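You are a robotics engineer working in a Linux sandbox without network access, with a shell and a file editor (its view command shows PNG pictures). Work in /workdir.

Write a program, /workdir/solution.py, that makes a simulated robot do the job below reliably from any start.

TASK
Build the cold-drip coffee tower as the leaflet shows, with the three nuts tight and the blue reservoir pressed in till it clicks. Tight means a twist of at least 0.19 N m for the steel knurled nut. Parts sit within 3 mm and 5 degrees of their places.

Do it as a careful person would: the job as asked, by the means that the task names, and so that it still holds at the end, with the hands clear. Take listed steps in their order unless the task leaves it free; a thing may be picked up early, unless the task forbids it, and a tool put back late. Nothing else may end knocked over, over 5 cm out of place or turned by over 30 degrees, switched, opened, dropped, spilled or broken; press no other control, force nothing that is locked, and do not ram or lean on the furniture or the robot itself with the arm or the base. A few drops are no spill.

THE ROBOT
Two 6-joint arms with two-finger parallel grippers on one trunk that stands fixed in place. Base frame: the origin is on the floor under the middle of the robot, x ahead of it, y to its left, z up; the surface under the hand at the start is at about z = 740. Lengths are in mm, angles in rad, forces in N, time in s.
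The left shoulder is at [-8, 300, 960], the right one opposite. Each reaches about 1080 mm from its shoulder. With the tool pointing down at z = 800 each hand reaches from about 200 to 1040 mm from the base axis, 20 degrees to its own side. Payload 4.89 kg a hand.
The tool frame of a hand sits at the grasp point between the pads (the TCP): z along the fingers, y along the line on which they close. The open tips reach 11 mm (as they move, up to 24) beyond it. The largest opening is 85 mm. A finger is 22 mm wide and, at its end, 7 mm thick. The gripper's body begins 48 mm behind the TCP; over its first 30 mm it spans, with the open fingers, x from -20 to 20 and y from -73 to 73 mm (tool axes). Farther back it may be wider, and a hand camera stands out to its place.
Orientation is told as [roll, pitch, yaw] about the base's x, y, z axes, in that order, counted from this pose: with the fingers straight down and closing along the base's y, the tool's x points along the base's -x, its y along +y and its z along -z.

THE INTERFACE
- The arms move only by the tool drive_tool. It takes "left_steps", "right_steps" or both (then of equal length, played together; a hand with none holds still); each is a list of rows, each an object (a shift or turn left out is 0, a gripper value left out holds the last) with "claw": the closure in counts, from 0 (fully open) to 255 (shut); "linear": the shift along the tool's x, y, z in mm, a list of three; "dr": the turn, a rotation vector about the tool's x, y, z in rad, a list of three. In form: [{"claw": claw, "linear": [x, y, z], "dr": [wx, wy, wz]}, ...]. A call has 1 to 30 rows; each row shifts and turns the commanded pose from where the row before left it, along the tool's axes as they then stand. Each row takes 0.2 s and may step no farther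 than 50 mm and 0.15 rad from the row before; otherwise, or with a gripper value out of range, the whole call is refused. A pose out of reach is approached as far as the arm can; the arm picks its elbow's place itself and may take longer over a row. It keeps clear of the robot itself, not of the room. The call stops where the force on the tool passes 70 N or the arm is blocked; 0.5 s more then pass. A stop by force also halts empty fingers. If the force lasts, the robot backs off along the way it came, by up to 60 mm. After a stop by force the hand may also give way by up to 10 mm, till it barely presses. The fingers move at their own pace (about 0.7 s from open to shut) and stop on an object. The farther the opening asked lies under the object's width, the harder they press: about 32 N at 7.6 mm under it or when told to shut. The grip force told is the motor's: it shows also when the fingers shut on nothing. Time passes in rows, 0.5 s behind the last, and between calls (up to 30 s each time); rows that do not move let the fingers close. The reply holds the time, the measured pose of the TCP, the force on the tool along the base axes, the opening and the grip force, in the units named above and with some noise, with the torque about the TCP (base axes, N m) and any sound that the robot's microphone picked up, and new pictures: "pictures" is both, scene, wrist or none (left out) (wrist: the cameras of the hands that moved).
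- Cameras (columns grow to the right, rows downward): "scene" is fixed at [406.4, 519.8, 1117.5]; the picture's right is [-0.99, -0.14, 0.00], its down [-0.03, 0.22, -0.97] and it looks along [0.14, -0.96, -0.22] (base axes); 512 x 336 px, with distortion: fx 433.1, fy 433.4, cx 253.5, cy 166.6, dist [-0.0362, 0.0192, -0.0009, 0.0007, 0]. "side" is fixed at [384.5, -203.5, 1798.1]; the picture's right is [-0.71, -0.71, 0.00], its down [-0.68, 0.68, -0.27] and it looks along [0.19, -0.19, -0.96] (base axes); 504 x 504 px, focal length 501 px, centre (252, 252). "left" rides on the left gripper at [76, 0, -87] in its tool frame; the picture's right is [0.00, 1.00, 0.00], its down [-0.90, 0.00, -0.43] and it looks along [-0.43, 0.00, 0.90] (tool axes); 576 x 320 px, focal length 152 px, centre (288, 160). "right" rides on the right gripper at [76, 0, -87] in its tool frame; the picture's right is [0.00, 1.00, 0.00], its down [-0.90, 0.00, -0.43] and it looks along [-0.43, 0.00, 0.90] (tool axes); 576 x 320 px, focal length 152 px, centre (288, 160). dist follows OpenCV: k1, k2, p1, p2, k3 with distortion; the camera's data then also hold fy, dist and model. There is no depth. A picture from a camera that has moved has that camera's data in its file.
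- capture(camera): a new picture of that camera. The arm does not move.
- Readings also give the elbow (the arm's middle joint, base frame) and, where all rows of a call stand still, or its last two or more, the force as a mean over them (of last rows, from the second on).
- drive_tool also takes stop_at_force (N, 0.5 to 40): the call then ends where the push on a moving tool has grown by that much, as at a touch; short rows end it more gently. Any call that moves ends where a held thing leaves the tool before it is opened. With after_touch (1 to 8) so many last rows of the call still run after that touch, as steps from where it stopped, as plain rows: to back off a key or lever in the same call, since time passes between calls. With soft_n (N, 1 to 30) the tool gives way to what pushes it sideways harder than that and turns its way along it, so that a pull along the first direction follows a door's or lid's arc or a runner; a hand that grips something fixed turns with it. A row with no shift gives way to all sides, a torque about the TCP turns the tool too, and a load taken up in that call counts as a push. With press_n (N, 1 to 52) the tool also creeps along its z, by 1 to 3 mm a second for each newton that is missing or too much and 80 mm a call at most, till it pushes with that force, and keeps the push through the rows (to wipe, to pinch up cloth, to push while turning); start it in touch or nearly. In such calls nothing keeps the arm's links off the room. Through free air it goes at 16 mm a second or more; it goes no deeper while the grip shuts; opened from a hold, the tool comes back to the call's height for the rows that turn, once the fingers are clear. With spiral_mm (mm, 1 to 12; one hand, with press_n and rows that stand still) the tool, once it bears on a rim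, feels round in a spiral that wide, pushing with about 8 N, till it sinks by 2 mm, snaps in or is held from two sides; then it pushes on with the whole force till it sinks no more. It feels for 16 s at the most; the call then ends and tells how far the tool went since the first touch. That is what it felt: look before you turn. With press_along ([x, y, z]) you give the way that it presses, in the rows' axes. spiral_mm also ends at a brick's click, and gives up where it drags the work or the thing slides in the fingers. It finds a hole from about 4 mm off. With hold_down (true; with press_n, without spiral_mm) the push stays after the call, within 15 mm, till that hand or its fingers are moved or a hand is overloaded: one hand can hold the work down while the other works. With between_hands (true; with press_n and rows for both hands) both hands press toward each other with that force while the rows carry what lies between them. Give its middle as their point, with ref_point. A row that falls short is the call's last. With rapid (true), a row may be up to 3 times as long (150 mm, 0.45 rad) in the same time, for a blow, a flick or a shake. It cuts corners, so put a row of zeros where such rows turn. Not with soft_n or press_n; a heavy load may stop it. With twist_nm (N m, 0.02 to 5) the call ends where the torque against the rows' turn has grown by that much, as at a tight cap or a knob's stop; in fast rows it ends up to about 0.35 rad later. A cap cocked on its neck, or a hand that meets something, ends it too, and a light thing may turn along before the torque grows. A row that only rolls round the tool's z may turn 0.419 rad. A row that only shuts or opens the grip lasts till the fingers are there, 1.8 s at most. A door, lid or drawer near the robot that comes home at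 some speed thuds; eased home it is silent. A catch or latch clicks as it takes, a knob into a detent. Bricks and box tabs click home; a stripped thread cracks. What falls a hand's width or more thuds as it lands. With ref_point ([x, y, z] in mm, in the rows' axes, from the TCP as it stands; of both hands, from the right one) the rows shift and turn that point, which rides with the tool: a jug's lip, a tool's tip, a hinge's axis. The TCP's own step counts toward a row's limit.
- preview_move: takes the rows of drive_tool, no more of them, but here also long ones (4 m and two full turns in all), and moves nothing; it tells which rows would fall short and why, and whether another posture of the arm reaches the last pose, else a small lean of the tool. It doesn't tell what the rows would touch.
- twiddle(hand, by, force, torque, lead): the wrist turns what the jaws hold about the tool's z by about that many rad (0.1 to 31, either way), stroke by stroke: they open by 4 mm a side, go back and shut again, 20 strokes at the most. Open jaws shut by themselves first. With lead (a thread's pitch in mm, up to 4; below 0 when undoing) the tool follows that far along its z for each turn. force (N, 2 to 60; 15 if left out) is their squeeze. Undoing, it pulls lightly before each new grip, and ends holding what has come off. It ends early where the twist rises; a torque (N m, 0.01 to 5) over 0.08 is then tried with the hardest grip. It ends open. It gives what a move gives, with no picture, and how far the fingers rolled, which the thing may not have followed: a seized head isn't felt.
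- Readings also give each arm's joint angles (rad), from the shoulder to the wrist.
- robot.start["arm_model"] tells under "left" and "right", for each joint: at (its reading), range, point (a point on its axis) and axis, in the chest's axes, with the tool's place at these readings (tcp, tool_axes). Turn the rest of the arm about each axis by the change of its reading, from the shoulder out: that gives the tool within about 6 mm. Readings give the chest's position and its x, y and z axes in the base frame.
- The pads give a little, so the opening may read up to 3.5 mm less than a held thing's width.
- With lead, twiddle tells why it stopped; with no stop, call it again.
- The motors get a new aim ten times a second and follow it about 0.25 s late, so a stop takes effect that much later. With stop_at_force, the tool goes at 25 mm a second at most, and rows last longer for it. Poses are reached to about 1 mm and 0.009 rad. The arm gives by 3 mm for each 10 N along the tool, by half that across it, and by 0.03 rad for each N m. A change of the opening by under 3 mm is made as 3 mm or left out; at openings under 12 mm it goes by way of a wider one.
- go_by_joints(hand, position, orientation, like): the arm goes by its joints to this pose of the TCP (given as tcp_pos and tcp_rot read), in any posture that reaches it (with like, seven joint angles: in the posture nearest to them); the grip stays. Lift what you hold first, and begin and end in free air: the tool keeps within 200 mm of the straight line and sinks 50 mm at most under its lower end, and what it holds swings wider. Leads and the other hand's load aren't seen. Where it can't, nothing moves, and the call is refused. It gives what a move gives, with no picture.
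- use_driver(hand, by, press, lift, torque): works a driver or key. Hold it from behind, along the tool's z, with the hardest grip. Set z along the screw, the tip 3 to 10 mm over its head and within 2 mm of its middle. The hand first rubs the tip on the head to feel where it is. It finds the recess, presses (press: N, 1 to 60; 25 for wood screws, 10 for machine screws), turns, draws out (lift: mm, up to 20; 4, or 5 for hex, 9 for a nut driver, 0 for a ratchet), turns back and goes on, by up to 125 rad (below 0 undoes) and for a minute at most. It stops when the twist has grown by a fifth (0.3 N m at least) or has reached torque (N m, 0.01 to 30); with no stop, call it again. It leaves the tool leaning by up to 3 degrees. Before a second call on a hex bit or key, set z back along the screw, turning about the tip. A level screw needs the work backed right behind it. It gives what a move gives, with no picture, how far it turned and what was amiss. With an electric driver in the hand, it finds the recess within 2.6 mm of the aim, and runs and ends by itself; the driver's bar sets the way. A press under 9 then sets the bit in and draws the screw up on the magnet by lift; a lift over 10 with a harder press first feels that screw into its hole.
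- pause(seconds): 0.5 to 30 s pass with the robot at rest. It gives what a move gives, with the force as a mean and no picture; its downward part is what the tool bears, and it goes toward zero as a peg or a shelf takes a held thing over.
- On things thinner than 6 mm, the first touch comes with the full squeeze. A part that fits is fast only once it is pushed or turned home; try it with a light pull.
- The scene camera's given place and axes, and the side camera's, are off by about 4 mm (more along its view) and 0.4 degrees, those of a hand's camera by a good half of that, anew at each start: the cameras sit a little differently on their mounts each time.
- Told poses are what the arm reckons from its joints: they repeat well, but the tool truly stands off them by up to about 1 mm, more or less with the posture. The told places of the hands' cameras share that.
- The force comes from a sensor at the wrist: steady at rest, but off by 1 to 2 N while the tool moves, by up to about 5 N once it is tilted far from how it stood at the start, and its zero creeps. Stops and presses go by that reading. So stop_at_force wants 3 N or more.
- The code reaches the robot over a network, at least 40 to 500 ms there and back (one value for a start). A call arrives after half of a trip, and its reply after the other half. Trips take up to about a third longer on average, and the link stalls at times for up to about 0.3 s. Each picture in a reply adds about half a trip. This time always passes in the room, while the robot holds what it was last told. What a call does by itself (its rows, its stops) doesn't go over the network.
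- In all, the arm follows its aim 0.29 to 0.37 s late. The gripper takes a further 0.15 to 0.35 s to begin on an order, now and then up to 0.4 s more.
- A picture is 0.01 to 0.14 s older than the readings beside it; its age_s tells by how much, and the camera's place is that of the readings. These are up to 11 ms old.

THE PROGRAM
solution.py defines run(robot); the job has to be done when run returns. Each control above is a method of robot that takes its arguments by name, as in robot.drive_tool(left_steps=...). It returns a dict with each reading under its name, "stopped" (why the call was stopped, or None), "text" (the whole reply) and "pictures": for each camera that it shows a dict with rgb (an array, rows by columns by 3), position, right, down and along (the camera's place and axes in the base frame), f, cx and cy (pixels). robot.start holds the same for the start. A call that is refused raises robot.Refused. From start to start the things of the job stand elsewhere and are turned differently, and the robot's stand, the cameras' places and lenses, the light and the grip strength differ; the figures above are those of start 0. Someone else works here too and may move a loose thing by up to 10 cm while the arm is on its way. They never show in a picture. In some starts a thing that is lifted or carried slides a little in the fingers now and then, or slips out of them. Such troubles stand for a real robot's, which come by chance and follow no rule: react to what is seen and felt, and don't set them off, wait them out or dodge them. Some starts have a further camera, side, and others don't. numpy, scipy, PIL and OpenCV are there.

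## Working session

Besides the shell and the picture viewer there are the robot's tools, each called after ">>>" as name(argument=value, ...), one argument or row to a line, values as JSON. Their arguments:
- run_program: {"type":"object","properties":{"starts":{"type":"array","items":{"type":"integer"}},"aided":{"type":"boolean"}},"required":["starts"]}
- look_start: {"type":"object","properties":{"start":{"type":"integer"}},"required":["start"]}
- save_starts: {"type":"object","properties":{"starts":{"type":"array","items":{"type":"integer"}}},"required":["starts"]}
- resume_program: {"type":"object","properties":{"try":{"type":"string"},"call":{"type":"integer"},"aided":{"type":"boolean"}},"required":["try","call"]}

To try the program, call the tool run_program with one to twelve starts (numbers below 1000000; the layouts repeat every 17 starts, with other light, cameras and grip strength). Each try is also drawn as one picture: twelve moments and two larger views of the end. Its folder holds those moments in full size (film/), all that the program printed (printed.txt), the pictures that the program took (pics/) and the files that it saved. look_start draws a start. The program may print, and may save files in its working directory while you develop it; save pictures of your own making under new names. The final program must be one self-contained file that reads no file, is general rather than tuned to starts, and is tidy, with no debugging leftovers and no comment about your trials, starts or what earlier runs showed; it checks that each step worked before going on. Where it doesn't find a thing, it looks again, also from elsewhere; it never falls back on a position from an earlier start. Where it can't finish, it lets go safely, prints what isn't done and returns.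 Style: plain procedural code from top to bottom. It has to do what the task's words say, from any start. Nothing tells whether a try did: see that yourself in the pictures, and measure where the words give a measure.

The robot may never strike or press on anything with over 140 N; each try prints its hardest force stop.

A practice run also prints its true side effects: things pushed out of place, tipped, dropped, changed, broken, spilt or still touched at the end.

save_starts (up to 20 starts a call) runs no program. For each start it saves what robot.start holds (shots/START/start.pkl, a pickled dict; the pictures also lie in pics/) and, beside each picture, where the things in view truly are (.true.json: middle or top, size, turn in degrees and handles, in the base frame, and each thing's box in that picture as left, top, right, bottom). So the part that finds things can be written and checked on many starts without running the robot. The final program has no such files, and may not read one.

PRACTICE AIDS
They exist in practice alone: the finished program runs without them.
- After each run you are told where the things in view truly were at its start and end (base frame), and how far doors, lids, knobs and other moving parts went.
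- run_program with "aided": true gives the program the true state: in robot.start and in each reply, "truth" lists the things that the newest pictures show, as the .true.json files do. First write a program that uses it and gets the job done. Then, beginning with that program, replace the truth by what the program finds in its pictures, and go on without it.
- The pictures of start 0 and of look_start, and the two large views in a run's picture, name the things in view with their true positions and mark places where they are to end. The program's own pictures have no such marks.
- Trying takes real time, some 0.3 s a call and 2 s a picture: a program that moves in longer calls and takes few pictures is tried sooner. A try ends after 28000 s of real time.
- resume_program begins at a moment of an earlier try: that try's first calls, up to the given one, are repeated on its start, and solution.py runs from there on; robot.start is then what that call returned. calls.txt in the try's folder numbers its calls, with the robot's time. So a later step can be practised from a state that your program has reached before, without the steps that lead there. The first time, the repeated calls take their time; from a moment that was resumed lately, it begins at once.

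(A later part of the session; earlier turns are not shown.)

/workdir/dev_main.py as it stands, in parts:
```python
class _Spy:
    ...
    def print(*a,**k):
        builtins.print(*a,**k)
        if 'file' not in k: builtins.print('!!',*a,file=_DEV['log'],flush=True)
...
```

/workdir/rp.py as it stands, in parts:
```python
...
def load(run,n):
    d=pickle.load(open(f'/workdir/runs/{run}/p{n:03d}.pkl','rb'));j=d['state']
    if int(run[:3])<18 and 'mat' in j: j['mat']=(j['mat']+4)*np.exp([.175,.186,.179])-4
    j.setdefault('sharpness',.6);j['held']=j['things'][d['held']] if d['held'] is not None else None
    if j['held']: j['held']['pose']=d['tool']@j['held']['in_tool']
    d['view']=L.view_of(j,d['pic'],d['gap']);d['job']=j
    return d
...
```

View /workdir/runs/020_start39/film.png

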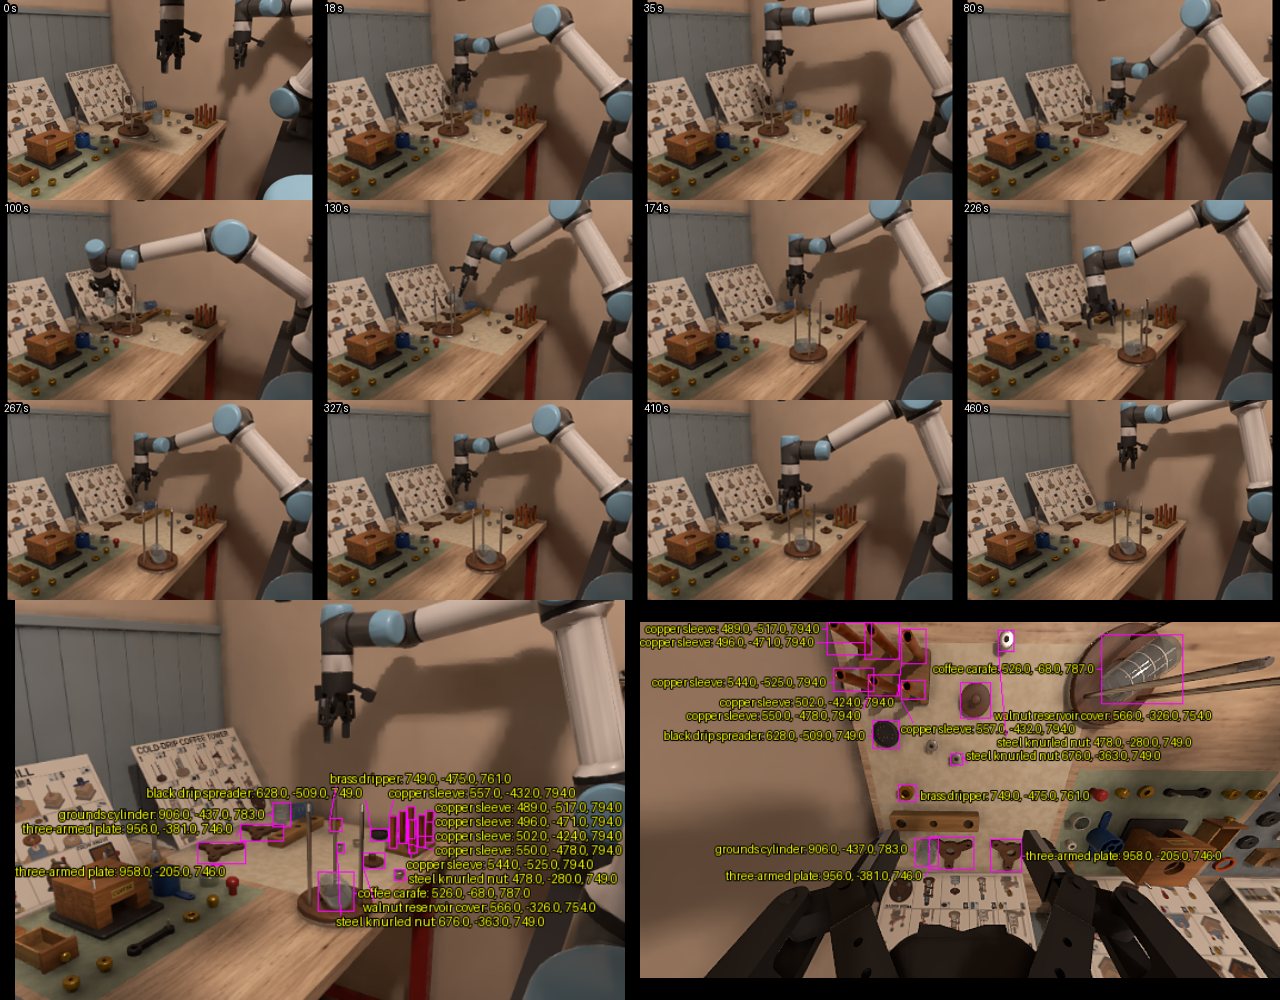

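View /workdir/v/a.png

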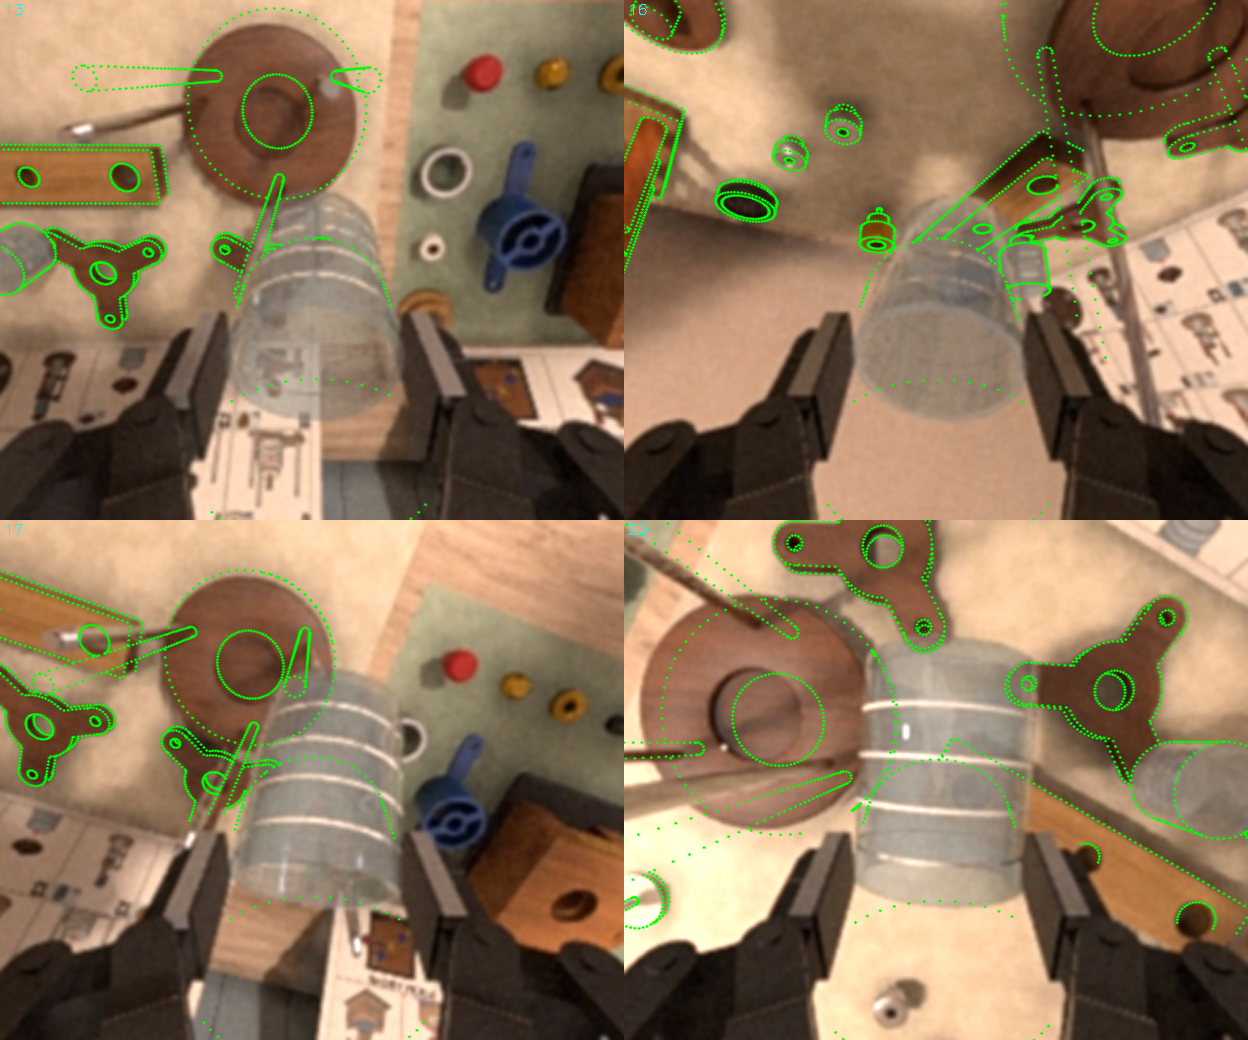

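```bash
cd /workdir && cat > q.py <<'E'
from rp import *
np.set_printoptions(precision=2,suppress=True,linewidth=200)
for n in range(9,26):
    d=load('020_start39',n);j=d['job']
    T=[t for t in d['truth'] if 'base' in t['name'] or 'tower' in t['name'] or 'rod' in t['name']]
    tp=j['things'][0]['pose']
    print(n,d['call'],d['tool'][:3,3],d['tool'][:3,2],tp[:3,3],np.degrees(np.arctan2(tp[1,0],tp[0,0])).round(1),[(t['name'],t['centre'],t.get('turn')) for t in T])
print([t['name'] for t in d['truth']])
E
python q.py; cat src/50_plan.py src/55_choose.py
```

```text
9 23 [ 762.5 -193.8 1029.8] [-0. -0. -1.] [ 782.9  -193.96  740.  ] 0.0 []
10 26 [ 745.3 -363.2  900.4] [ 0.  0. -1.] [ 783.08 -194.27  740.  ] -0.0 []
11 28 [ 743.8 -363.7  833.4] [ 0.  0. -1.] [ 783.08 -194.27  740.  ] -0.0 []
12 33 [ 743.6 -363.6  902. ] [ 0.01 -0.   -1.  ] [ 783.08 -194.27  740.  ] -0.0 []
13 35 [ 828.3 -164.1 1030.6] [-0. -0. -1.] [ 783.08 -194.27  740.  ] -0.0 []
14 38 [ 821.5 -260.1  923.9] [ 0.13 -0.22 -0.97] [ 783.08 -194.27  740.  ] -0.0 []
15 40 [ 871.8 -128.5  942.8] [ 0.32 -0.56 -0.76] [ 783.08 -194.27  740.  ] -0.0 []
16 42 [ 681.6 -236.2  943.8] [ 0.31 -0.56 -0.77] [ 783.08 -194.27  740.  ] -0.0 []
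17 44 [ 809.4 -143.6 1035.5] [ 0.01 -0.   -1.  ] [ 814.75 -201.05  740.  ] 19.0 []
18 47 [ 807.3 -111.9  903.6] [ 0.22  0.13 -0.97] [ 814.75 -201.05  740.  ] 19.0 []
19 49 [ 893.7 -239.8  906.1] [ 0.   -0.26 -0.97] [ 814.75 -201.05  740.  ] 19.0 []
20 51 [ 817.1 -318.5  910.7] [ 0.3   0.17 -0.94] [ 814.75 -201.05  740.  ] 19.0 []
21 58 [ 567.5 -167.7  872.1] [ 0.29 -0.52 -0.8 ] [ 810.55 -186.77  740.  ] 37.9 []
22 60 [ 572.5 -114.6  864.9] [ 0.36  0.52 -0.78] [ 810.55 -186.77  740.  ] 37.9 []
23 62 [ 524.8 -126.3  867.6] [-0.54  0.32 -0.78] [ 810.55 -186.77  740.  ] 37.9 []
24 67 [ 852.  -380.1  901.7] [ 0.   -0.01 -1.  ] [ 810.55 -186.77  740.  ] 37.9 []
25 69 [ 762.9 -379.2  899.8] [-0.  0. -1.] [ 810.55 -186.77  740.  ] 37.9 []
['coffee carafe', 'copper sleeve', 'copper sleeve', 'copper sleeve', 'three-armed plate', 'copper sleeve', 'copper sleeve', 'copper sleeve', 'three-armed plate', 'grounds cylinder', 'white stone filter', 'black drip spreader', 'brass dripper', 'walnut reservoir cover', 'steel knurled nut', 'steel knurled nut']


# ---------------------------------------------------------------- choosing grips

HANDLES = {"carafe": [0], "sleeve": [0], "cylinder": [1], "filter": [2, 0], "spreader": [1], "nut": [1], "dripper": [2],
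           "reservoir": [1], "cover": [2, 1]}
LEANS = [sign * lean for lean in (0, 15, 30, 38, 46, 56, 70, 90, 110, 130, 150, 180) for sign in (1, -1)][1:-1]
WIDER_TO_TAKE, WIDER_IF_TIGHT, WIDER_TO_LET_GO = 13.0, 8.0, 6.0
LEAST_ROOM, AMPLE_ROOM = 5.0, 10.0


def pinch_faces(kind):
    """Where the pads can pinch a kind of thing: the width there, the points that they may touch, the tool's yaws."""
    if kind == "plate":
        x, z = np.meshgrid(np.arange(30, 56.5, 1.0), np.arange(0, 12.5, 1.0))
        return [(28.0, np.c_[x.ravel(), 0 * x.ravel(), z.ravel()], (0, 180), [[x, 0, z] for x in (44, 50) for z in (8, 10, 12, 14)])]
    return [(2 * radius, np.outer(np.arange(low, high + 0.1, 0.5), UP), (0,),
             np.outer(np.linspace(high - 3.5, low + 5, int(np.ceil((high - low - 8.5) / 13)) + 1), UP))
            for radius, low, high in (STEPS[kind][index] for index in HANDLES[kind])]


def pad_places(kind, width, axes, spots):
    """Where the tool may stand for a pinch, each with what that costs: the pads' middles on a spot, or only their corners."""
    tip = finger_tip(width)
    for spot in spots:
        awkward = 0.1 * abs(spot[2] - 66) if kind == "sleeve" else 0.015 * spot[2]
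        for side, depth in [(0, 5.5), (0, 9), (0, 15)] + {"carafe": [(-6, 15), (6, 15)], "filter": [(0, 3.5)]}.get(kind, []):
            yield spot - axes @ [side, 0, tip - depth], 0.12 * abs(depth - 15) + 0.1 * abs(side) + awkward
    if kind in STEPS and 0.4 < abs(axes[0, 2]) < 0.99:
        corners, across = np.array([[11, 0, tip], [-11, 0, tip]]) @ axes.T, np.sign(axes[0, 2]) * np.eye(3)[0]
        end = 2 if axes[2, 2] < 0 else STEPS[kind][-1][2] - 2
        yield end * UP - corners[np.argmax(corners[:, 2] * axes[2, 2])], 2.5
        for spot in spots if width < 30 else ():
            yield spot + (width / 2 - 2) * across - corners[np.argmax(corners @ across)], 2.0 + 0.015 * spot[2]


@lru_cache(maxsize=None)
def grips_for(kind):
    """The ways to hold a kind of thing, as tool poses in its own frame, the best first."""
    grips = []
    for number, (width, face, yaws, spots) in enumerate(pinch_faces(kind)):
        tip, balls = finger_tip(width), hand_balls(round(width + 4))
        for yaw, lean in product(yaws, LEANS):
            tools = []
            for place, cost in pad_places(kind, width, tool_axes(yaw, lean), np.array(spots)):
                tool = frame(place, tool_axes(yaw, lean))
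                local = carry(np.linalg.inv(tool), face)
                touched = face[(np.abs(local[:, 0]) < 10) & (local[:, 2] < tip - 1) & (local[:, 2] > tip - 36)]
                room = min((distance_to(solid, carry(tool, balls[:, :3])) - balls[:, 3]).min() for solid in SOLIDS[kind])
                if len(touched) and np.ptp(touched[:, 2]) >= 4 and room > 1.2 and all(apart(tool, other)[0] > 1.5 for other in tools):
                    tools.append(tool)
                    end_on = np.exp(-((lean + 38) / 18) ** 2)  # the camera looks along the thing and cannot see it slide
                    cost += 0.025 * abs(lean) + 0.15 * max(20 - np.linalg.norm(np.ptp(touched, axis=0)), 0) + 2 * number + 2.5 * end_on
                    grips.append({"tool": tool, "width": width, "lean": lean, "cost": cost})
    return sorted(grips, key=lambda grip: grip["cost"])


def same_poses(kind, pose):
    """The poses in which a thing looks the same as in this one."""
    poses = [spun(pose, angle) for angle in range(0, 360, 15 if kind in STEPS else 120)]
    if kind == "sleeve" and pose[2, 2] < 0.9:
        poses += [upended(kind, pose) for pose in poses]
    return np.array(poses)


def room_for(tools, opening, world):
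    balls = hand_balls(round(min(opening, 85)))
    return np.minimum(clearance(tools, balls, world[0], AMPLE_ROOM - 3.5) + 3.5, clearance(tools, balls, world[1], AMPLE_ROOM))


def way_out(tool, back, rise):
    """Poses from the tool's pose on: first back along the fingers, then straight up."""
    drawn_back = shifted(tool, -back * tool[:3, 2])
    return [tool] + line(tool, drawn_back, 8)[:int(back)] + line(drawn_back, shifted(drawn_back, rise * UP), 10)


def best_hold(kind, pose, grip, wider, world, least_rise=0.0, skews=(0,)):
    """The best pose of the tool for this grip on a thing, with a clear way to it from above; None if there is none.

    With a skew (degrees) the fingers come at a slant to a lying thing, and swing it round as they shut."""
    poses, width = same_poses(kind, pose), grip["width"]
    pads = (poses @ grip["tool"] @ [0, 0, finger_tip(width) - 6, 1])[:, :3]
    poses = np.array([spun(frame(pad), skew) @ shifted(same, -pad) for skew in skews for same, pad in zip(poses, pads)])
    tools = poses @ grip["tool"]
    joints = joints_for(tools)
    strain = 0.25 * np.abs(joints[:, 5]) + 0.6 * np.abs(joints[:, 4] - 1.5) + 4 * np.maximum(np.abs(joints[:, 5]) - 2.6, 0) \
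        + 0.1 * np.abs(np.repeat(skews, len(pads)))
    tips = tools @ np.array([[x, y * (width + wider + 14) / 2, finger_tip(width), 1] for x in (-11, 11) for y in (-1, 1)]).T
    likely, rooms = (tools[:, 2, 2] < 0.3) & (tips[:, 2].min(1) > TABLE) & ~np.isnan(strain), np.full(len(tools), -99.0)
    rooms[likely] = room_for(tools[likely], width + wider, world)
    opening, best = min(width + wider, 85), None
    for index in np.argsort(np.nan_to_num(strain, nan=99) - rooms)[:5]:
        if rooms[index] < LEAST_ROOM or (best and best["worth"] >= rooms[index] - strain[index]):
            break
        tool = tools[index]
        rise = max(rise_to_safety(tool, loaded_balls(width, kind, np.linalg.inv(grip["tool"]))), least_rise)
        for back in (0, 30):
            way = way_out(tool, back, rise)
            if clearance(way, hand_balls(round(opening)), solids_at(kind, pose)).min() > 1.0:
                room = min(room_for(way, opening, world).min(), room_for(way_out(tool, 0, rise), width, world).min())
                if room >= LEAST_ROOM and (not best or room - strain[index] > best["worth"]):
                    best = {"pose": poses[index], "turned": np.linalg.inv(pose) @ poses[index], "opening": opening,
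                            "back": back, "rise": rise, "room": room, "worth": room - strain[index]}
                break
    return best


def plan_move(grips, take, put):
    """The best of these grips that works at both ends of a move. Each end gives the hold for a grip, or None."""
    best = None
    for grip in grips:
        if best and grip["cost"] > best["grip"]["cost"] + 0.5 * (2 * AMPLE_ROOM - best["take"]["room"] - best["put"]["room"]):
            break
        end = put(grip)
        start = end and (not best or end["worth"] + AMPLE_ROOM - grip["cost"] > best["worth"]) and take(grip)
        if start and (not best or start["worth"] + end["worth"] - grip["cost"] > best["worth"]):
            best = {"grip": grip, "take": start, "put": end, "worth": start["worth"] + end["worth"] - grip["cost"]}
    return best


def holds_at(kind, pose, wider, world, least_rise=0.0, skews=(0,)):
    """A function that gives the best hold of each grip on a thing at this pose, and remembers it."""
    known, tilt = {}, np.degrees(np.arccos(np.clip(pose[2, 2], -1, 1)))

    def hold(grip):
        if id(grip) not in known:
            hopeless = kind != "sleeve" and abs(abs(grip["lean"]) - tilt) > 100
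            known[id(grip)] = None if hopeless else best_hold(kind, pose, grip, wider, world, least_rise, skews)
        return known[id(grip)]
    return hold


# ---------------------------------------------------------------- choosing what to move

def step_for(kind, onto, height, entry, rod=None, fall=0, poke=3):
    """A part, the kind of thing that takes it, its height over the table, and how far above that it enters.

    It may go on one of the rods, be let go a little above its seat, or need a firmer poke (N) to enter."""
    return {"kind": kind, "onto": onto, "height": height, "entry": entry, "rod": rod, "fall": fall, "poke": poke}


LEAFLET = [step_for("carafe", "tower", 14, 8)] \
    + [step_for("sleeve", "tower", 22, ROD_TOP - 22, rod) for rod in range(3)] \
    + [step_for("plate", "tower", 106, ROD_TOP - 106), step_for("cylinder", "plate", 102, 16),
       step_for("filter", "cylinder", 122, 42, fall=8), step_for("spreader", "cylinder", 157.5, 6.5)] \
    + [step_for("sleeve", "tower", 118, ROD_TOP - 118, rod) for rod in range(3)] \
    + [step_for("plate", "tower", 202, ROD_TOP - 202)] \
    + [step_for("nut", "tower", ROD_TOP - 5.5, 5.5, rod, poke=5) for rod in range(3)] \
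    + [step_for("dripper", "plate", 190, 13), step_for("reservoir", "dripper", 220, 12, poke=10),
       step_for("cover", "reservoir", 291.5, 6.5)]
NUT_HOME, NUT_TORQUE = 214.0, 0.3
SHOVE = 55.0


def receiver_of(job, step):
    return [thing for thing in built(job) if thing["kind"] == step["onto"]][-1]


def seat_of(job, step):
    place = receiver_of(job, step)["pose"] @ (frame() if step["rod"] is None else ARMS[step["rod"]])
    return frame([*place[:2, 3], TABLE + step["height"]], tower_pose(job)[:3, :3])


def ways_to_put(job, step):
    """A function that gives the hold at a step's seat for each grip. A nut has to be held along its axis."""
    kind, seat = step["kind"], shifted(seat_of(job, step), step["fall"] * UP)
    holds = holds_at(kind, seat, WIDER_TO_LET_GO, surroundings(job), 230 if kind == "carafe" else step["entry"] + 22)
    return lambda grip: None if kind == "nut" and grip["lean"] else holds(grip)


def ways_to_take(job, thing, tight, without=()):
    """A function that gives the hold on a thing for each grip. In a tight place it tries narrower and slanted ones.

    Grips at a lean that has failed again and again are left out."""
    kind, pose, world = thing["kind"], thing["pose"], surroundings(job, [thing, *without], tight)
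    straight = holds_at(kind, pose, WIDER_IF_TIGHT if tight else WIDER_TO_TAKE, world)
    slanted = holds_at(kind, pose, 20, world, skews=(-25, 25))

    def hold(grip):
        if job["failed"].count((kind, grip["lean"])) > 1 + tight:
            return None
        return straight(grip) or (slanted(grip) if tight and abs(pose[2, 2]) < 0.7 else None)
    return hold


def free_spots(job, thing):
    """Places on the bench with the most room round them, and well away from the wall."""
    spots = floor_grid(job["home"][:2] + [BENCH_FRONT + 70, WALL + 120], job["home"][:2] + [LEAFLET_FOOT - 60, 170], 15)
    spots = spots[on_bench(job["home"], spots)]
    firm, loose = surroundings(job, [thing])
    room = np.min([distance_to(solid, spots + 10 * UP) for solid in firm[1:] + loose], 0)
    worth = np.minimum(room, 110) - 0.5 * np.maximum(job["home"][1] + WALL + 240 - spots[:, 1], 0) \
        - 0.5 * np.maximum(430 - spots[:, 0], 0) - 1000 * (room < (80 if thing["kind"] == "plate" else 50))
    chosen = []
    for index in np.argsort(-worth):
        if worth[index] > -500 and len(chosen) < 4 and all(np.linalg.norm(spots[index] - spot) > 70 for spot in chosen):
            chosen.append(spots[index])
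    return chosen


def parking_poses(job, thing):
    """Steady poses for a thing on free parts of the bench: upright ones first, then lying ones.

    A squat part that stood on its head is laid on its side from a little above, as the fingers reach the bench first."""
    kind, spots = thing["kind"], free_spots(job, thing)
    above = 4 if kind in SQUAT and thing["pose"][2, 2] < -0.9 else 0
    upright = [spun(frame(), yaw) for yaw in range(0, 120 if kind == "plate" else 1, 30) if kind not in ("dripper", "reservoir")]
    lying = [spun(frame(), yaw) @ frame(axes=turn([0, tilt, 0]))
             for tilt in resting_tilts(kind) if np.sin(tilt) > 0.95 for yaw in range(0, 360, 45)]
    return [shifted(pose, spot - [*middle_of(kind, pose)[:2], lowest(kind, pose) - height])
            for poses, height in ((upright, 0), (lying, above)) for spot in spots for pose in poses]


def plan_parking(job, thing, take, onward=None):
    """A move to a free place from which the thing can go on to its seat, or else can be gripped most nearly from its top."""
    kind, world = thing["kind"], surroundings(job, [thing])
    grips, stopgaps = [grip for grip in grips_for(kind) if take(grip)], []
    later_grips = [grip for grip in grips_for(kind) if grips and onward and onward(grip)]
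    for pose in parking_poses(job, thing) if grips else ():
        holds = holds_at(kind, pose, WIDER_TO_TAKE, world)
        plan = plan_move(grips, take, holds)
        if plan and (not onward or any(map(holds, later_grips))):
            return plan
        if plan:
            steep_first = sorted(grips_for(kind), key=lambda grip: abs(grip["lean"]))
            stopgaps.append((next(abs(grip["lean"]) for grip in steep_first if holds(grip)), plan))
    return min(stopgaps, key=lambda stopgap: stopgap[0])[1] if stopgaps else None


def things_on(job, thing):
    """The loose parts that lie on this one or lean on it."""
    lifted, middle = solids_at(thing["kind"], shifted(thing["pose"], 6 * UP)), middle_of(thing["kind"], thing["pose"])
    return [other for other in others(loose_parts(job), [thing]) if middle_of(other["kind"], other["pose"])[2] > middle[2]
            and min(distance_to(solid, carry(other["pose"], skin_points(other["kind"]))).min() for solid in lifted) < 0]


def in_the_way(job, thing, tight):
    """The loose parts that keep the hand from a thing."""
    parts = others(loose_parts(job), [thing])
    take = ways_to_take(job, thing, tight, parts)
    for grip in filter(take, grips_for(thing["kind"])):
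        way = way_out(take(grip)["pose"] @ grip["tool"], take(grip)["back"], take(grip)["rise"])
        near = [part for part in parts if clearance(way, hand_balls(round(take(grip)["opening"])), solids_for([part])).min() < LEAST_ROOM]
        if len(near) == 1:
            yield near[0]
            parts = others(parts, near)


def choose_move(job, step):
    """The next move toward a step: the thing to take, the plan for it if any, and whether it goes to its seat."""
    kind, put = step["kind"], ways_to_put(job, step)
    things = sorted((thing for thing in loose_parts(job) if thing["kind"] == kind), key=lambda thing: -thing["score"])
    bare = [thing for thing in things if not things_on(job, thing)]
    for tight in (False, True):
        takes, best = [ways_to_take(job, thing, tight) for thing in bare], None
        for thing, take in zip(bare, takes):
            plan = not (best and best[1]["worth"] > 11) and plan_move(grips_for(kind), take, put)
            if plan and (not best or plan["worth"] > best[1]["worth"]):
                best = thing, plan, True
        if best:
            return best
        for thing, take in zip(bare, takes):
            plan = plan_parking(job, thing, take, put)
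            if plan:
                return thing, plan, False
        for thing in things:
            for other in things_on(job, thing) or in_the_way(job, thing, tight):
                plan = plan_parking(job, other, ways_to_take(job, other, tight))
                if plan:
                    return other, plan, False
    return (things_on(job, things[0]) or things)[0], None, False


def shoves(job, thing, solids):
    """The ways to shove a thing toward free room, the best first: where it is met, the way off it there, the shove."""
    kind, pose = thing["kind"], thing["pose"]
    skin, middle = carry(pose, skin_points(kind)), middle_of(kind, pose)
    ends = carry(pose, np.outer([0, STEPS[kind][-1][2]], UP)) if kind in STEPS and abs(pose[2, 2]) < 0.7 else []
    points = np.array([[*point[:2], skin[:, 2].min()] for point in [middle, *ends]])
    solids = [solid for solid in solids if distance_to(solid, points[0] - 2 * UP) > 1]

    def freedom(shift):
        x, y, _ = (points + shift - job["home"]).T
        room = np.min([distance_to(solid, points + shift + 8 * UP) for solid in solids], 0)
        return np.mean(np.minimum(room, 30) + 0.2 * np.minimum(y - WALL, 200) + np.minimum(x - BENCH_FRONT, 50))

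    found = [(points[0], -way, SHOVE * way) for way in ring(12)]
    for end in points[1:]:
        out = unit(end - points[0])
        found += [(end, out, -SHOVE * turn(angle * UP) @ out) for angle in (0, 0.3, -0.3, 0.6, -0.6)]
    found = [(spot, out, shove) for spot, out, shove in found if freedom(shove) > freedom(0 * UP) + 1
             and min(distance_to(solid, skin + share * shove).min() for solid in solids for share in (0.3, 0.6, 1)) > -1]
    return sorted(found, key=lambda stroke: -freedom(stroke[2]))


def plan_push(job, thing):
    """The start and the end of a stroke by which the shut fingers shove a thing toward free room."""
    world, own, balls = surroundings(job, [thing], True), solids_for([thing]), hand_balls(0)
    slants = [tool_axes(yaw, lean) for lean in (0, 25, -25, 45, -45, 60) for yaw in range(0, 360, 30)]
    for (spot, out, shove), side, axes in product(shoves(job, thing, world[0] + world[1]), (0, 6, -6), slants):
        hand = balls[:, :3] @ axes.T
        low = hand[:, 2] - balls[:, 3]
        origin = spot + side * np.cross(UP, out) - [*hand[low < low.min() + 7, :2].mean(0), low.min() - 3]
        backs = np.arange(6, 110, 3)[:, None] * out
        gaps = np.min([distance_to(solid, origin + hand + backs[:, None]) - balls[:, 3] for solid in own], (0, 2))
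        start = frame(origin + backs[np.argmax(gaps > 3.5)], axes)
        end, rise = shifted(start, shove), rise_to_safety(start, balls)
        if room_for([start, end], 0, world).min() >= LEAST_ROOM and clearance(way_out(start, 0, rise), balls, own).min() > 2 \
                and room_for(way_out(start, 0, rise) + line(start, end) + way_out(end, 0, rise), 0, world).min() >= LEAST_ROOM:
            return start, end
    raise Trouble(f"the fingers cannot get at the {thing['kind']}")
```

```bash
cd /workdir && python rp.py 020_start39 11 12 13 14 && cat > q.py <<'E'
from rp import *
np.set_printoptions(precision=2,suppress=True,linewidth=200)
for n in range(10,22):
    d=load('020_start39',n);j=d['job']
    T=[t for t in d['truth'] if 'carafe' in t['name']]
    h=j['held']
    print(n,d['call'],d['gap'],d['tool'][:3,3],None if not h else (h['pose'][:3,3],h['pose'][:3,2]),[(t['centre'],t['foot_top_z'],t['tilt']) for t in T])
d=load('020_start39',12);print(d['job']['held']['grip'],d['job']['held']['taken'])
E
python q.py
```

```text
10 26 69.2 [ 745.3 -363.2  900.4] None [([750.0, -364.0, 776.0], [740.0, 812.0], 0)]
11 28 69.2 [ 743.8 -363.7  833.4] None [([750.0, -364.0, 776.0], [740.0, 812.0], 0)]
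12 33 54.7 [ 743.6 -363.6  902. ] (array([ 750.2 , -363.76,  854.28]), array([-0.01,  0.  ,  1.  ])) [([750.0, -363.0, 854.0], [818.0, 891.0], 1)]
13 35 54.7 [ 828.3 -164.1 1030.6] (array([ 834.59, -164.13,  982.98]), array([0., 0., 1.])) [([830.0, -164.0, 983.0], [943.0, 1024.0], 9)]
14 38 54.7 [ 821.5 -260.1  923.9] (array([ 830.87, -276.2 ,  879.59]), array([-0.13,  0.23,  0.97])) [([828.0, -270.0, 878.0], [841.0, 915.0], 2)]
15 40 55.5 [ 871.8 -128.5  942.8] (array([ 889.74, -159.43,  910.69]), array([-0.32,  0.56,  0.76])) [([890.0, -159.0, 912.0], [865.0, 959.0], 35)]
16 42 55.9 [ 681.6 -236.2  943.8] (array([ 699.15, -266.98,  911.33]), array([-0.32,  0.56,  0.77])) [([703.0, -264.0, 908.0], [859.0, 958.0], 31)]
17 44 55.5 [ 809.4 -143.6 1035.5] (array([ 815.84, -141.54,  987.91]), array([-0.01,  0.  ,  1.  ])) [([800.0, -143.0, 990.0], [943.0, 1036.0], 35)]
18 47 55.1 [ 807.3 -111.9  903.6] (array([ 823.21, -102.51,  859.22]), array([-0.22, -0.13,  0.97])) [([797.0, -115.0, 863.0], [816.0, 909.0], 48)]
19 49 55.1 [ 893.7 -239.8  906.1] (array([ 893.93, -258.54,  861.83]), array([-0.  ,  0.26,  0.96])) [([896.0, -228.0, 866.0], [820.0, 912.0], 51)]
20 51 55.1 [ 817.1 -318.5  910.7] (array([ 825.93, -313.33,  863.73]), array([-0.3 , -0.17,  0.94])) [([847.0, -304.0, 885.0], [851.0, 919.0], 86)]
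21 58 81.7 [ 567.5 -167.7  872.1] None [([564.0, -119.0, 791.0], [755.0, 828.0], 92)]
{'tool': array([[-1.  ,  0.  ,  0.  , -6.  ],
       [ 0.  ,  1.  ,  0.  ,  0.  ],
       [ 0.  ,  0.  , -1.  , 47.73],
       [ 0.  ,  0.  ,  0.  ,  1.  ]]), 'width': 56, 'lean': 0, 'cost': np.float64(1.275498841688111)} {'pose': array([[   1.  ,   -0.  ,    0.  ,  750.28],
       [   0.  ,    1.  ,    0.  , -363.55],
       [   0.  ,    0.  ,    1.  ,  740.  ],
       [   0.  ,    0.  ,    0.  ,    1.  ]]), 'turned': array([[1., 0., 0., 0.],
       [0., 1., 0., 0.],
       [0., 0., 1., 0.],
       [0., 0., 0., 1.]]), 'opening': 69.0, 'back': 0, 'rise': np.float64(113.0), 'room': np.float64(10.0), 'worth': np.float64(9.928989794865815), 'tool': array([[  -1. ,    0. ,    0. ,  743.8],
       [   0. ,    1. ,    0. , -363.6],
       [   0. ,    0. ,   -1. ,  787.6],
       [   0. ,    0. ,    0. ,    1. ]])}
```

View /workdir/v/a.png

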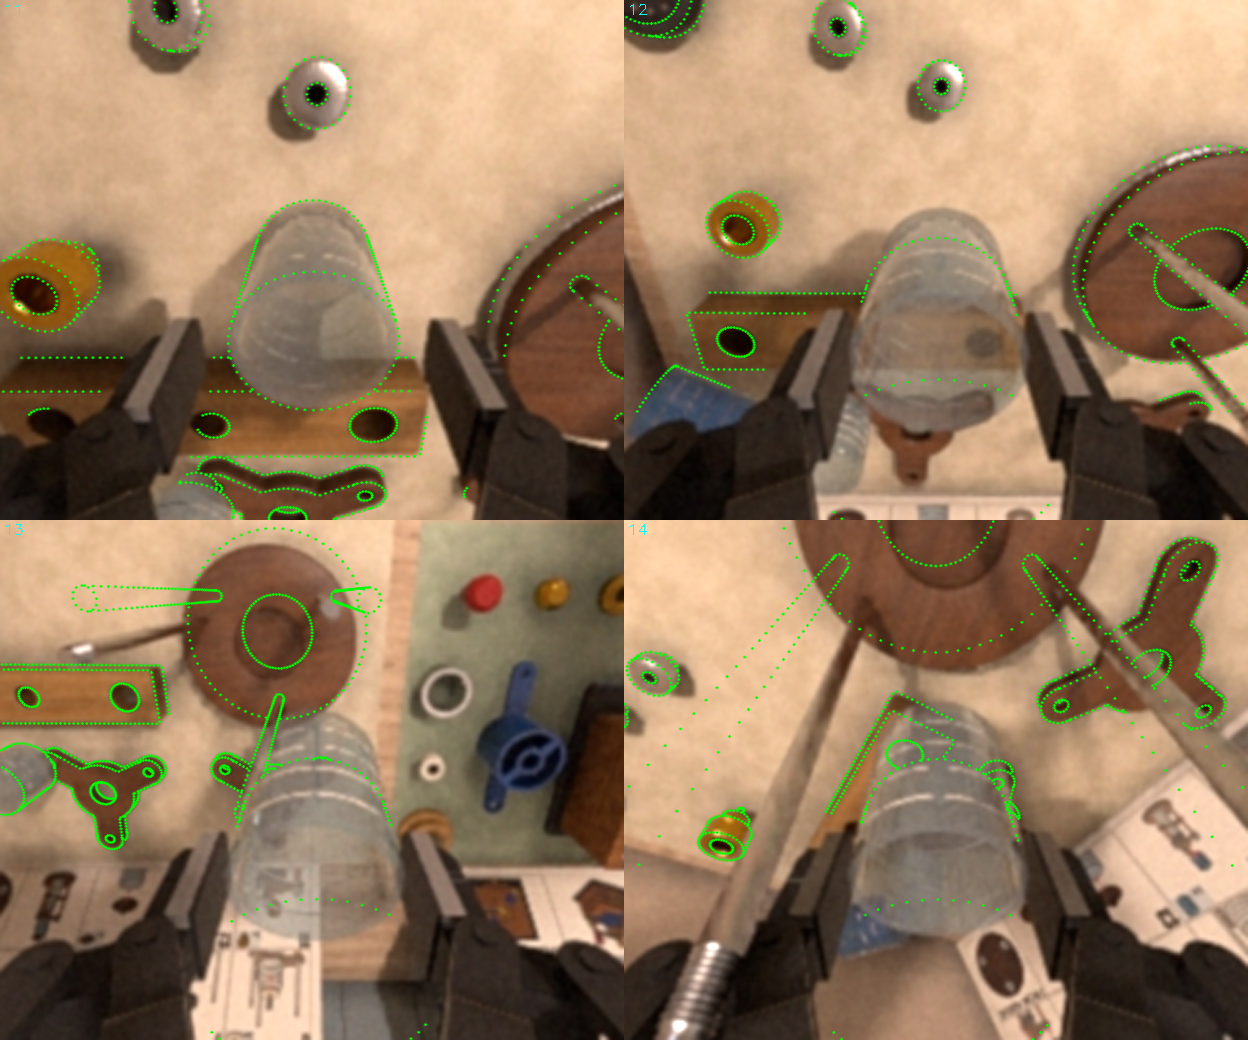

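```bash
cd /workdir && cat > q.py <<'E'
import glob,re,collections,numpy as np
S=collections.defaultdict(list)
for f in sorted(glob.glob('runs/01[789]_*/log.txt')+glob.glob('runs/020_*/log.txt')):
    kind=None;n=0;sh=.6
    for l in open(f):
        m=re.match(r'sharpness (\S+)',l)
        if m: sh=float(m[1])
        m=re.match(r'(\w+) (final|park) (\S+)',l)
        if m: kind=m[1];n=0;lean=m[3]
        m=re.match(r'  in hand (\S+)(.*)',l)
        if m:
            n+=1
            if '->' in m[2]: print(f[5:-8],kind,lean,n,m[1],m[2].split('->')[1].strip())
            else: S[kind].append((float(m[1])/sh,f[5:-8],lean,n))
for k,v in S.items():
    a=np.array([x[0] for x in v]);print(k,len(a),np.percentile(a,[0,1,5,25,50,95]).round(2),[(round(x[0],2),)+x[1:] for x in sorted(v)[:4]])
E
python q.py
```

```text
018_start13 cylinder 30 1 0.70 #15 +0.00 [ 0.2 -0.3 -0. ] a0.01
018_start13 plate -15 2 0.87 #1 +0.00 [ 0.2 -0.  -0.4] a0.00
018_start15 sleeve 38 1 1.03 #2 +0.02 [ 0.3 -0.4 -0.5] a0.01
018_start15 plate -15 2 0.43 #16 +0.09 [-0.4 -0.7 -1.9] a0.04
018_start15 cylinder 0 1 0.51 #15 +0.01 [3.1 0.  0. ] a0.10
018_start15 reservoir 56 1 0.78 #37 +0.08 [ 0.1  0.1 -0.5] a0.03
018_start15 reservoir 56 2 0.65 #2 +0.02 [ 0.   0.  -0.4] a0.00
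018_start2 sleeve 38 1 1.02 #2 +0.00 [ 0.3 -0.4 -0.6] a0.01
018_start2 sleeve 38 1 0.69 #15 +0.09 [ 4.5 -4.6 -0.4] a0.10
018_start2 sleeve 38 4 0.98 #17 +0.01 [-5.1 -0.   0.1] a0.08
018_start2 sleeve 38 1 1.01 #2 +0.00 [ 0.4 -0.8 -0.8] a0.01
018_start26 sleeve 38 1 0.96 #2 +0.02 [-0.4 -0.6 -0.9] a0.01
018_start26 spreader 30 2 0.60 #16 +0.04 [ 0.4 -0.1 -0.4] a0.02
018_start26 sleeve -15 1 0.77 #3 +0.01 [ 0.5 -0.2 -4.5] a0.01
018_start26 plate -30 2 0.29 #3 +0.23 [-0.1 -0.2 -5.8] a0.00
018_start26 cover 15 2 0.76 #16 +0.01 [ 0.4  0.1 -0.6] a0.01
018_start29 dripper 0 2 0.83 #16 +0.00 [1.1 0.3 0. ] a0.03
018_start3 plate -15 1 0.64 #15 +0.02 [0.1 0.1 1.8] a0.06
018_start3 plate -15 4 0.16 #15 +0.17 [0.6 1.3 2.5] a0.06
018_start3 spreader 38 2 0.62 #16 +0.07 [ 0.2  0.1 -0.5] a0.02
018_start3 nut 15 2 0.56 #2 +0.00 [0.1 0.  0.3] a0.00
018_start4 sleeve -15 2 0.91 #17 +0.03 [-1.  -0.3 -0. ] a0.02
018_start4 sleeve -15 1 0.73 #3 +0.02 [-0.1  0.  -3.7] a0.01
018_start6 spreader 30 2 0.62 #17 +0.02 [-0.1 -0.1  0.2] a0.04
018_start6 sleeve 15 1 0.89 #3 +0.00 [ 0.8 -1.  -3.3] a0.01
018_start6 sleeve 15 2 0.96 #1 +0.02 [-1.2 -0.4  3.6] a0.01
018_start6 reservoir 56 2 0.80 #22 +0.29 [-27.5   0.2   0.5] a0.01
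018_start6 dripper 15 1 0.74 #15 +0.00 [ 1.5 -0.4 -0.1] a0.04
018_start7 cylinder 0 3 0.60 #15 +0.00 [ 2.8 -0.  -0. ] a0.09
018_start7 plate -15 2 0.74 #14 +0.03 [ 0.6  0.  -3.9] a0.09
018_start7 nut 0 4 0.32 #3 +0.02 [ 0.3 -0.  -3.9] a0.00
018_start8 plate -15 2 0.47 #15 +0.01 [-0.   0.1  2. ] a0.05
018_start8 sleeve 0 1 0.87 #3 +0.00 [ 0.7 -0.7 -3.5] a0.01
018_start8 sleeve 0 3 0.81 #17 +0.01 [-1.4 -0.  -0.1] a0.02
019_start18 sleeve 38 2 1.02 #1 +0.00 [ 0.4  0.  -0.2] a0.00
019_start18 sleeve -15 2 0.80 #2 +0.00 [ 0.8  0.2 -2.3] a0.01
019_start18 reservoir 56 1 0.84 #39 +0.05 [ 0.1 -0.9  1.2] a0.05
019_start18 plate 0 4 0.68 #1 +0.01 [ 0.2 -0.2 -0.8] a0.00
019_start18 reservoir 56 1 0.89 #38 +0.00 [-0.3  0.   0.6] a0.02
019_start2 reservoir 90 1 0.36 #4 +0.13 [ 0.1 -3.  -9.4] a0.00
019_start27 reservoir 56 1 0.88 #38 +0.00 [-0.4 -0.   0.6] a0.02
019_start28 reservoir 46 1 0.80 #11 +0.20 [ -0.6  -3.1 -27.6] a0.01
019_start28 reservoir 38 1 0.96 #17 +0.42 [  0.2 -13.6   0.3] a0.01
019_start7 carafe 0 2 0.42 #2 +0.02 [ 0.   0.  -2.3] a0.00
019_start7 sleeve 0 1 0.60 #5 +0.16 [ -0.2   0.3 -10.3] a0.00
019_start7 plate -15 2 0.81 #1 +0.00 [ 0.3  0.1 -0.2] a0.00
019_start8 cylinder 0 2 0.20 #4 +0.06 [ 0.4  0.  -7. ] a0.00
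019_start8 sleeve 0 1 0.74 #3 +0.00 [ 0.9 -1.  -4.5] a0.02
020_start53 dripper 56 1 0.66 #37 +0.19 [ 0.5  0.5 -2.1] a0.06
020_start53 reservoir 38 1 1.09 #16 +0.46 [-13.    0.    0.4] a0.01
020_start55 reservoir 30 1 0.85 #39 +0.04 [ 1.3 -1.   1.3] a0.04
020_start58 cylinder 0 1 0.20 #6 +0.05 [  0.2   0.  -15.7] a0.01
020_start58 sleeve 0 1 0.90 #2 +0.01 [ 0.4 -0.2 -2.3] a0.01
020_start58 sleeve 0 1 0.77 #3 +0.00 [ 1.  -1.  -4.4] a0.02
020_start60 plate -15 2 0.49 #17 +0.13 [-0.7 -1.2 -3.4] a0.08
020_start60 sleeve -15 1 0.50 #6 +0.25 [  0.4  -0.2 -14.1] a0.01
020_start60 sleeve -15 1 0.68 #4 +0.08 [ 0.6 -0.4 -9. ] a0.01
020_start60 plate 15 2 0.77 #1 +0.03 [0.  0.  0.4] a0.00
020_start62 reservoir 46 1 0.80 #17 +0.00 [-1.6  0.5 -0. ] a0.05
020_start62 reservoir 56 1 0.84 #38 +0.16 [-0.4  0.   0.6] a0.02
020_start64 carafe 30 2 0.59 #2 +0.01 [-0.2  0.6 -0.4] a0.00
020_start67 sleeve 15 1 0.67 #4 +0.18 [ 0.   0.2 -9.3] a0.00
020_start67 nut 30 2 0.50 #17 +0.03 [-0.4 -1.6 -0.5] a0.08
020_start67 dripper 30 2 0.51 #3 +0.20 [ 0.2  0.  -3.7] a0.00
carafe 132 [0.31 0.35 0.65 0.79 0.86 1.04] [(0.31, '020_start39', '0', 3), (0.34, '020_start39', '0', 2), (0.38, '020_start39', '0', 1), (0.42, '017_start8', '0', 1)]
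sleeve 734 [0.73 1.15 1.37 1.57 1.68 1.96] [(0.73, '017_start14', '38', 2), (0.98, '017_start8', '38', 1), (1.03, '018_start15', '15', 1), (1.03, '017_start14', '38', 3)]
plate 229 [0.13 0.42 0.83 1.   1.21 1.44] [(0.13, '017_start14', '-15', 2), (0.2, '017_start2', '-15', 1), (0.32, '017_start14', '-15', 1), (0.7, '017_start3', '-15', 2)]
cylinder 125 [0.56 0.63 0.68 0.78 0.85 1.05] [(0.56, '019_start28', '0', 1), (0.63, '017_start6', '0', 1), (0.64, '018_start3', '0', 1), (0.67, '018_start6', '0', 1)]
filter 132 [0.75 0.76 0.8  0.88 0.92 1.05] [(0.75, '020_start64', '15', 2), (0.76, '018_start29', '0', 2), (0.76, '019_start18', '0', 1), (0.77, '020_start62', '0', 2)]
spreader 135 [1.13 1.17 1.2  1.38 1.52 1.7 ] [(1.13, '018_start15', '30', 2), (1.17, '019_start41', '30', 1), (1.17, '020_start58', '30', 1), (1.19, '018_start7', '30', 1)]
reservoir 138 [1.02 1.1  1.19 1.34 1.43 1.65] [(1.02, '018_start15', '56', 3), (1.09, '018_start4', '90', 2), (1.13, '020_start60', '70', 2), (1.14, '020_start60', '70', 3)]
nut 429 [0.12 0.74 0.87 1.04 1.14 1.32] [(0.12, '017_start11', '0', 4), (0.72, '019_start7', '0', 1), (0.74, '018_start29', '30', 1), (0.74, '020_start58', '0', 1)]
dripper 91 [1.17 1.19 1.23 1.29 1.36 1.6 ] [(1.17, '020_start64', '30', 2), (1.19, '019_start7', '30', 2), (1.2, '018_start13', '30', 2), (1.22, '020_start60', '15', 2)]
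cover 89 [1.25 1.27 1.33 1.47 1.52 1.67] [(1.25, '020_start60', '15', 1), (1.28, '018_start4', '15', 2), (1.31, '020_start62', '0', 2), (1.32, '019_start28', '0', 2)]
```

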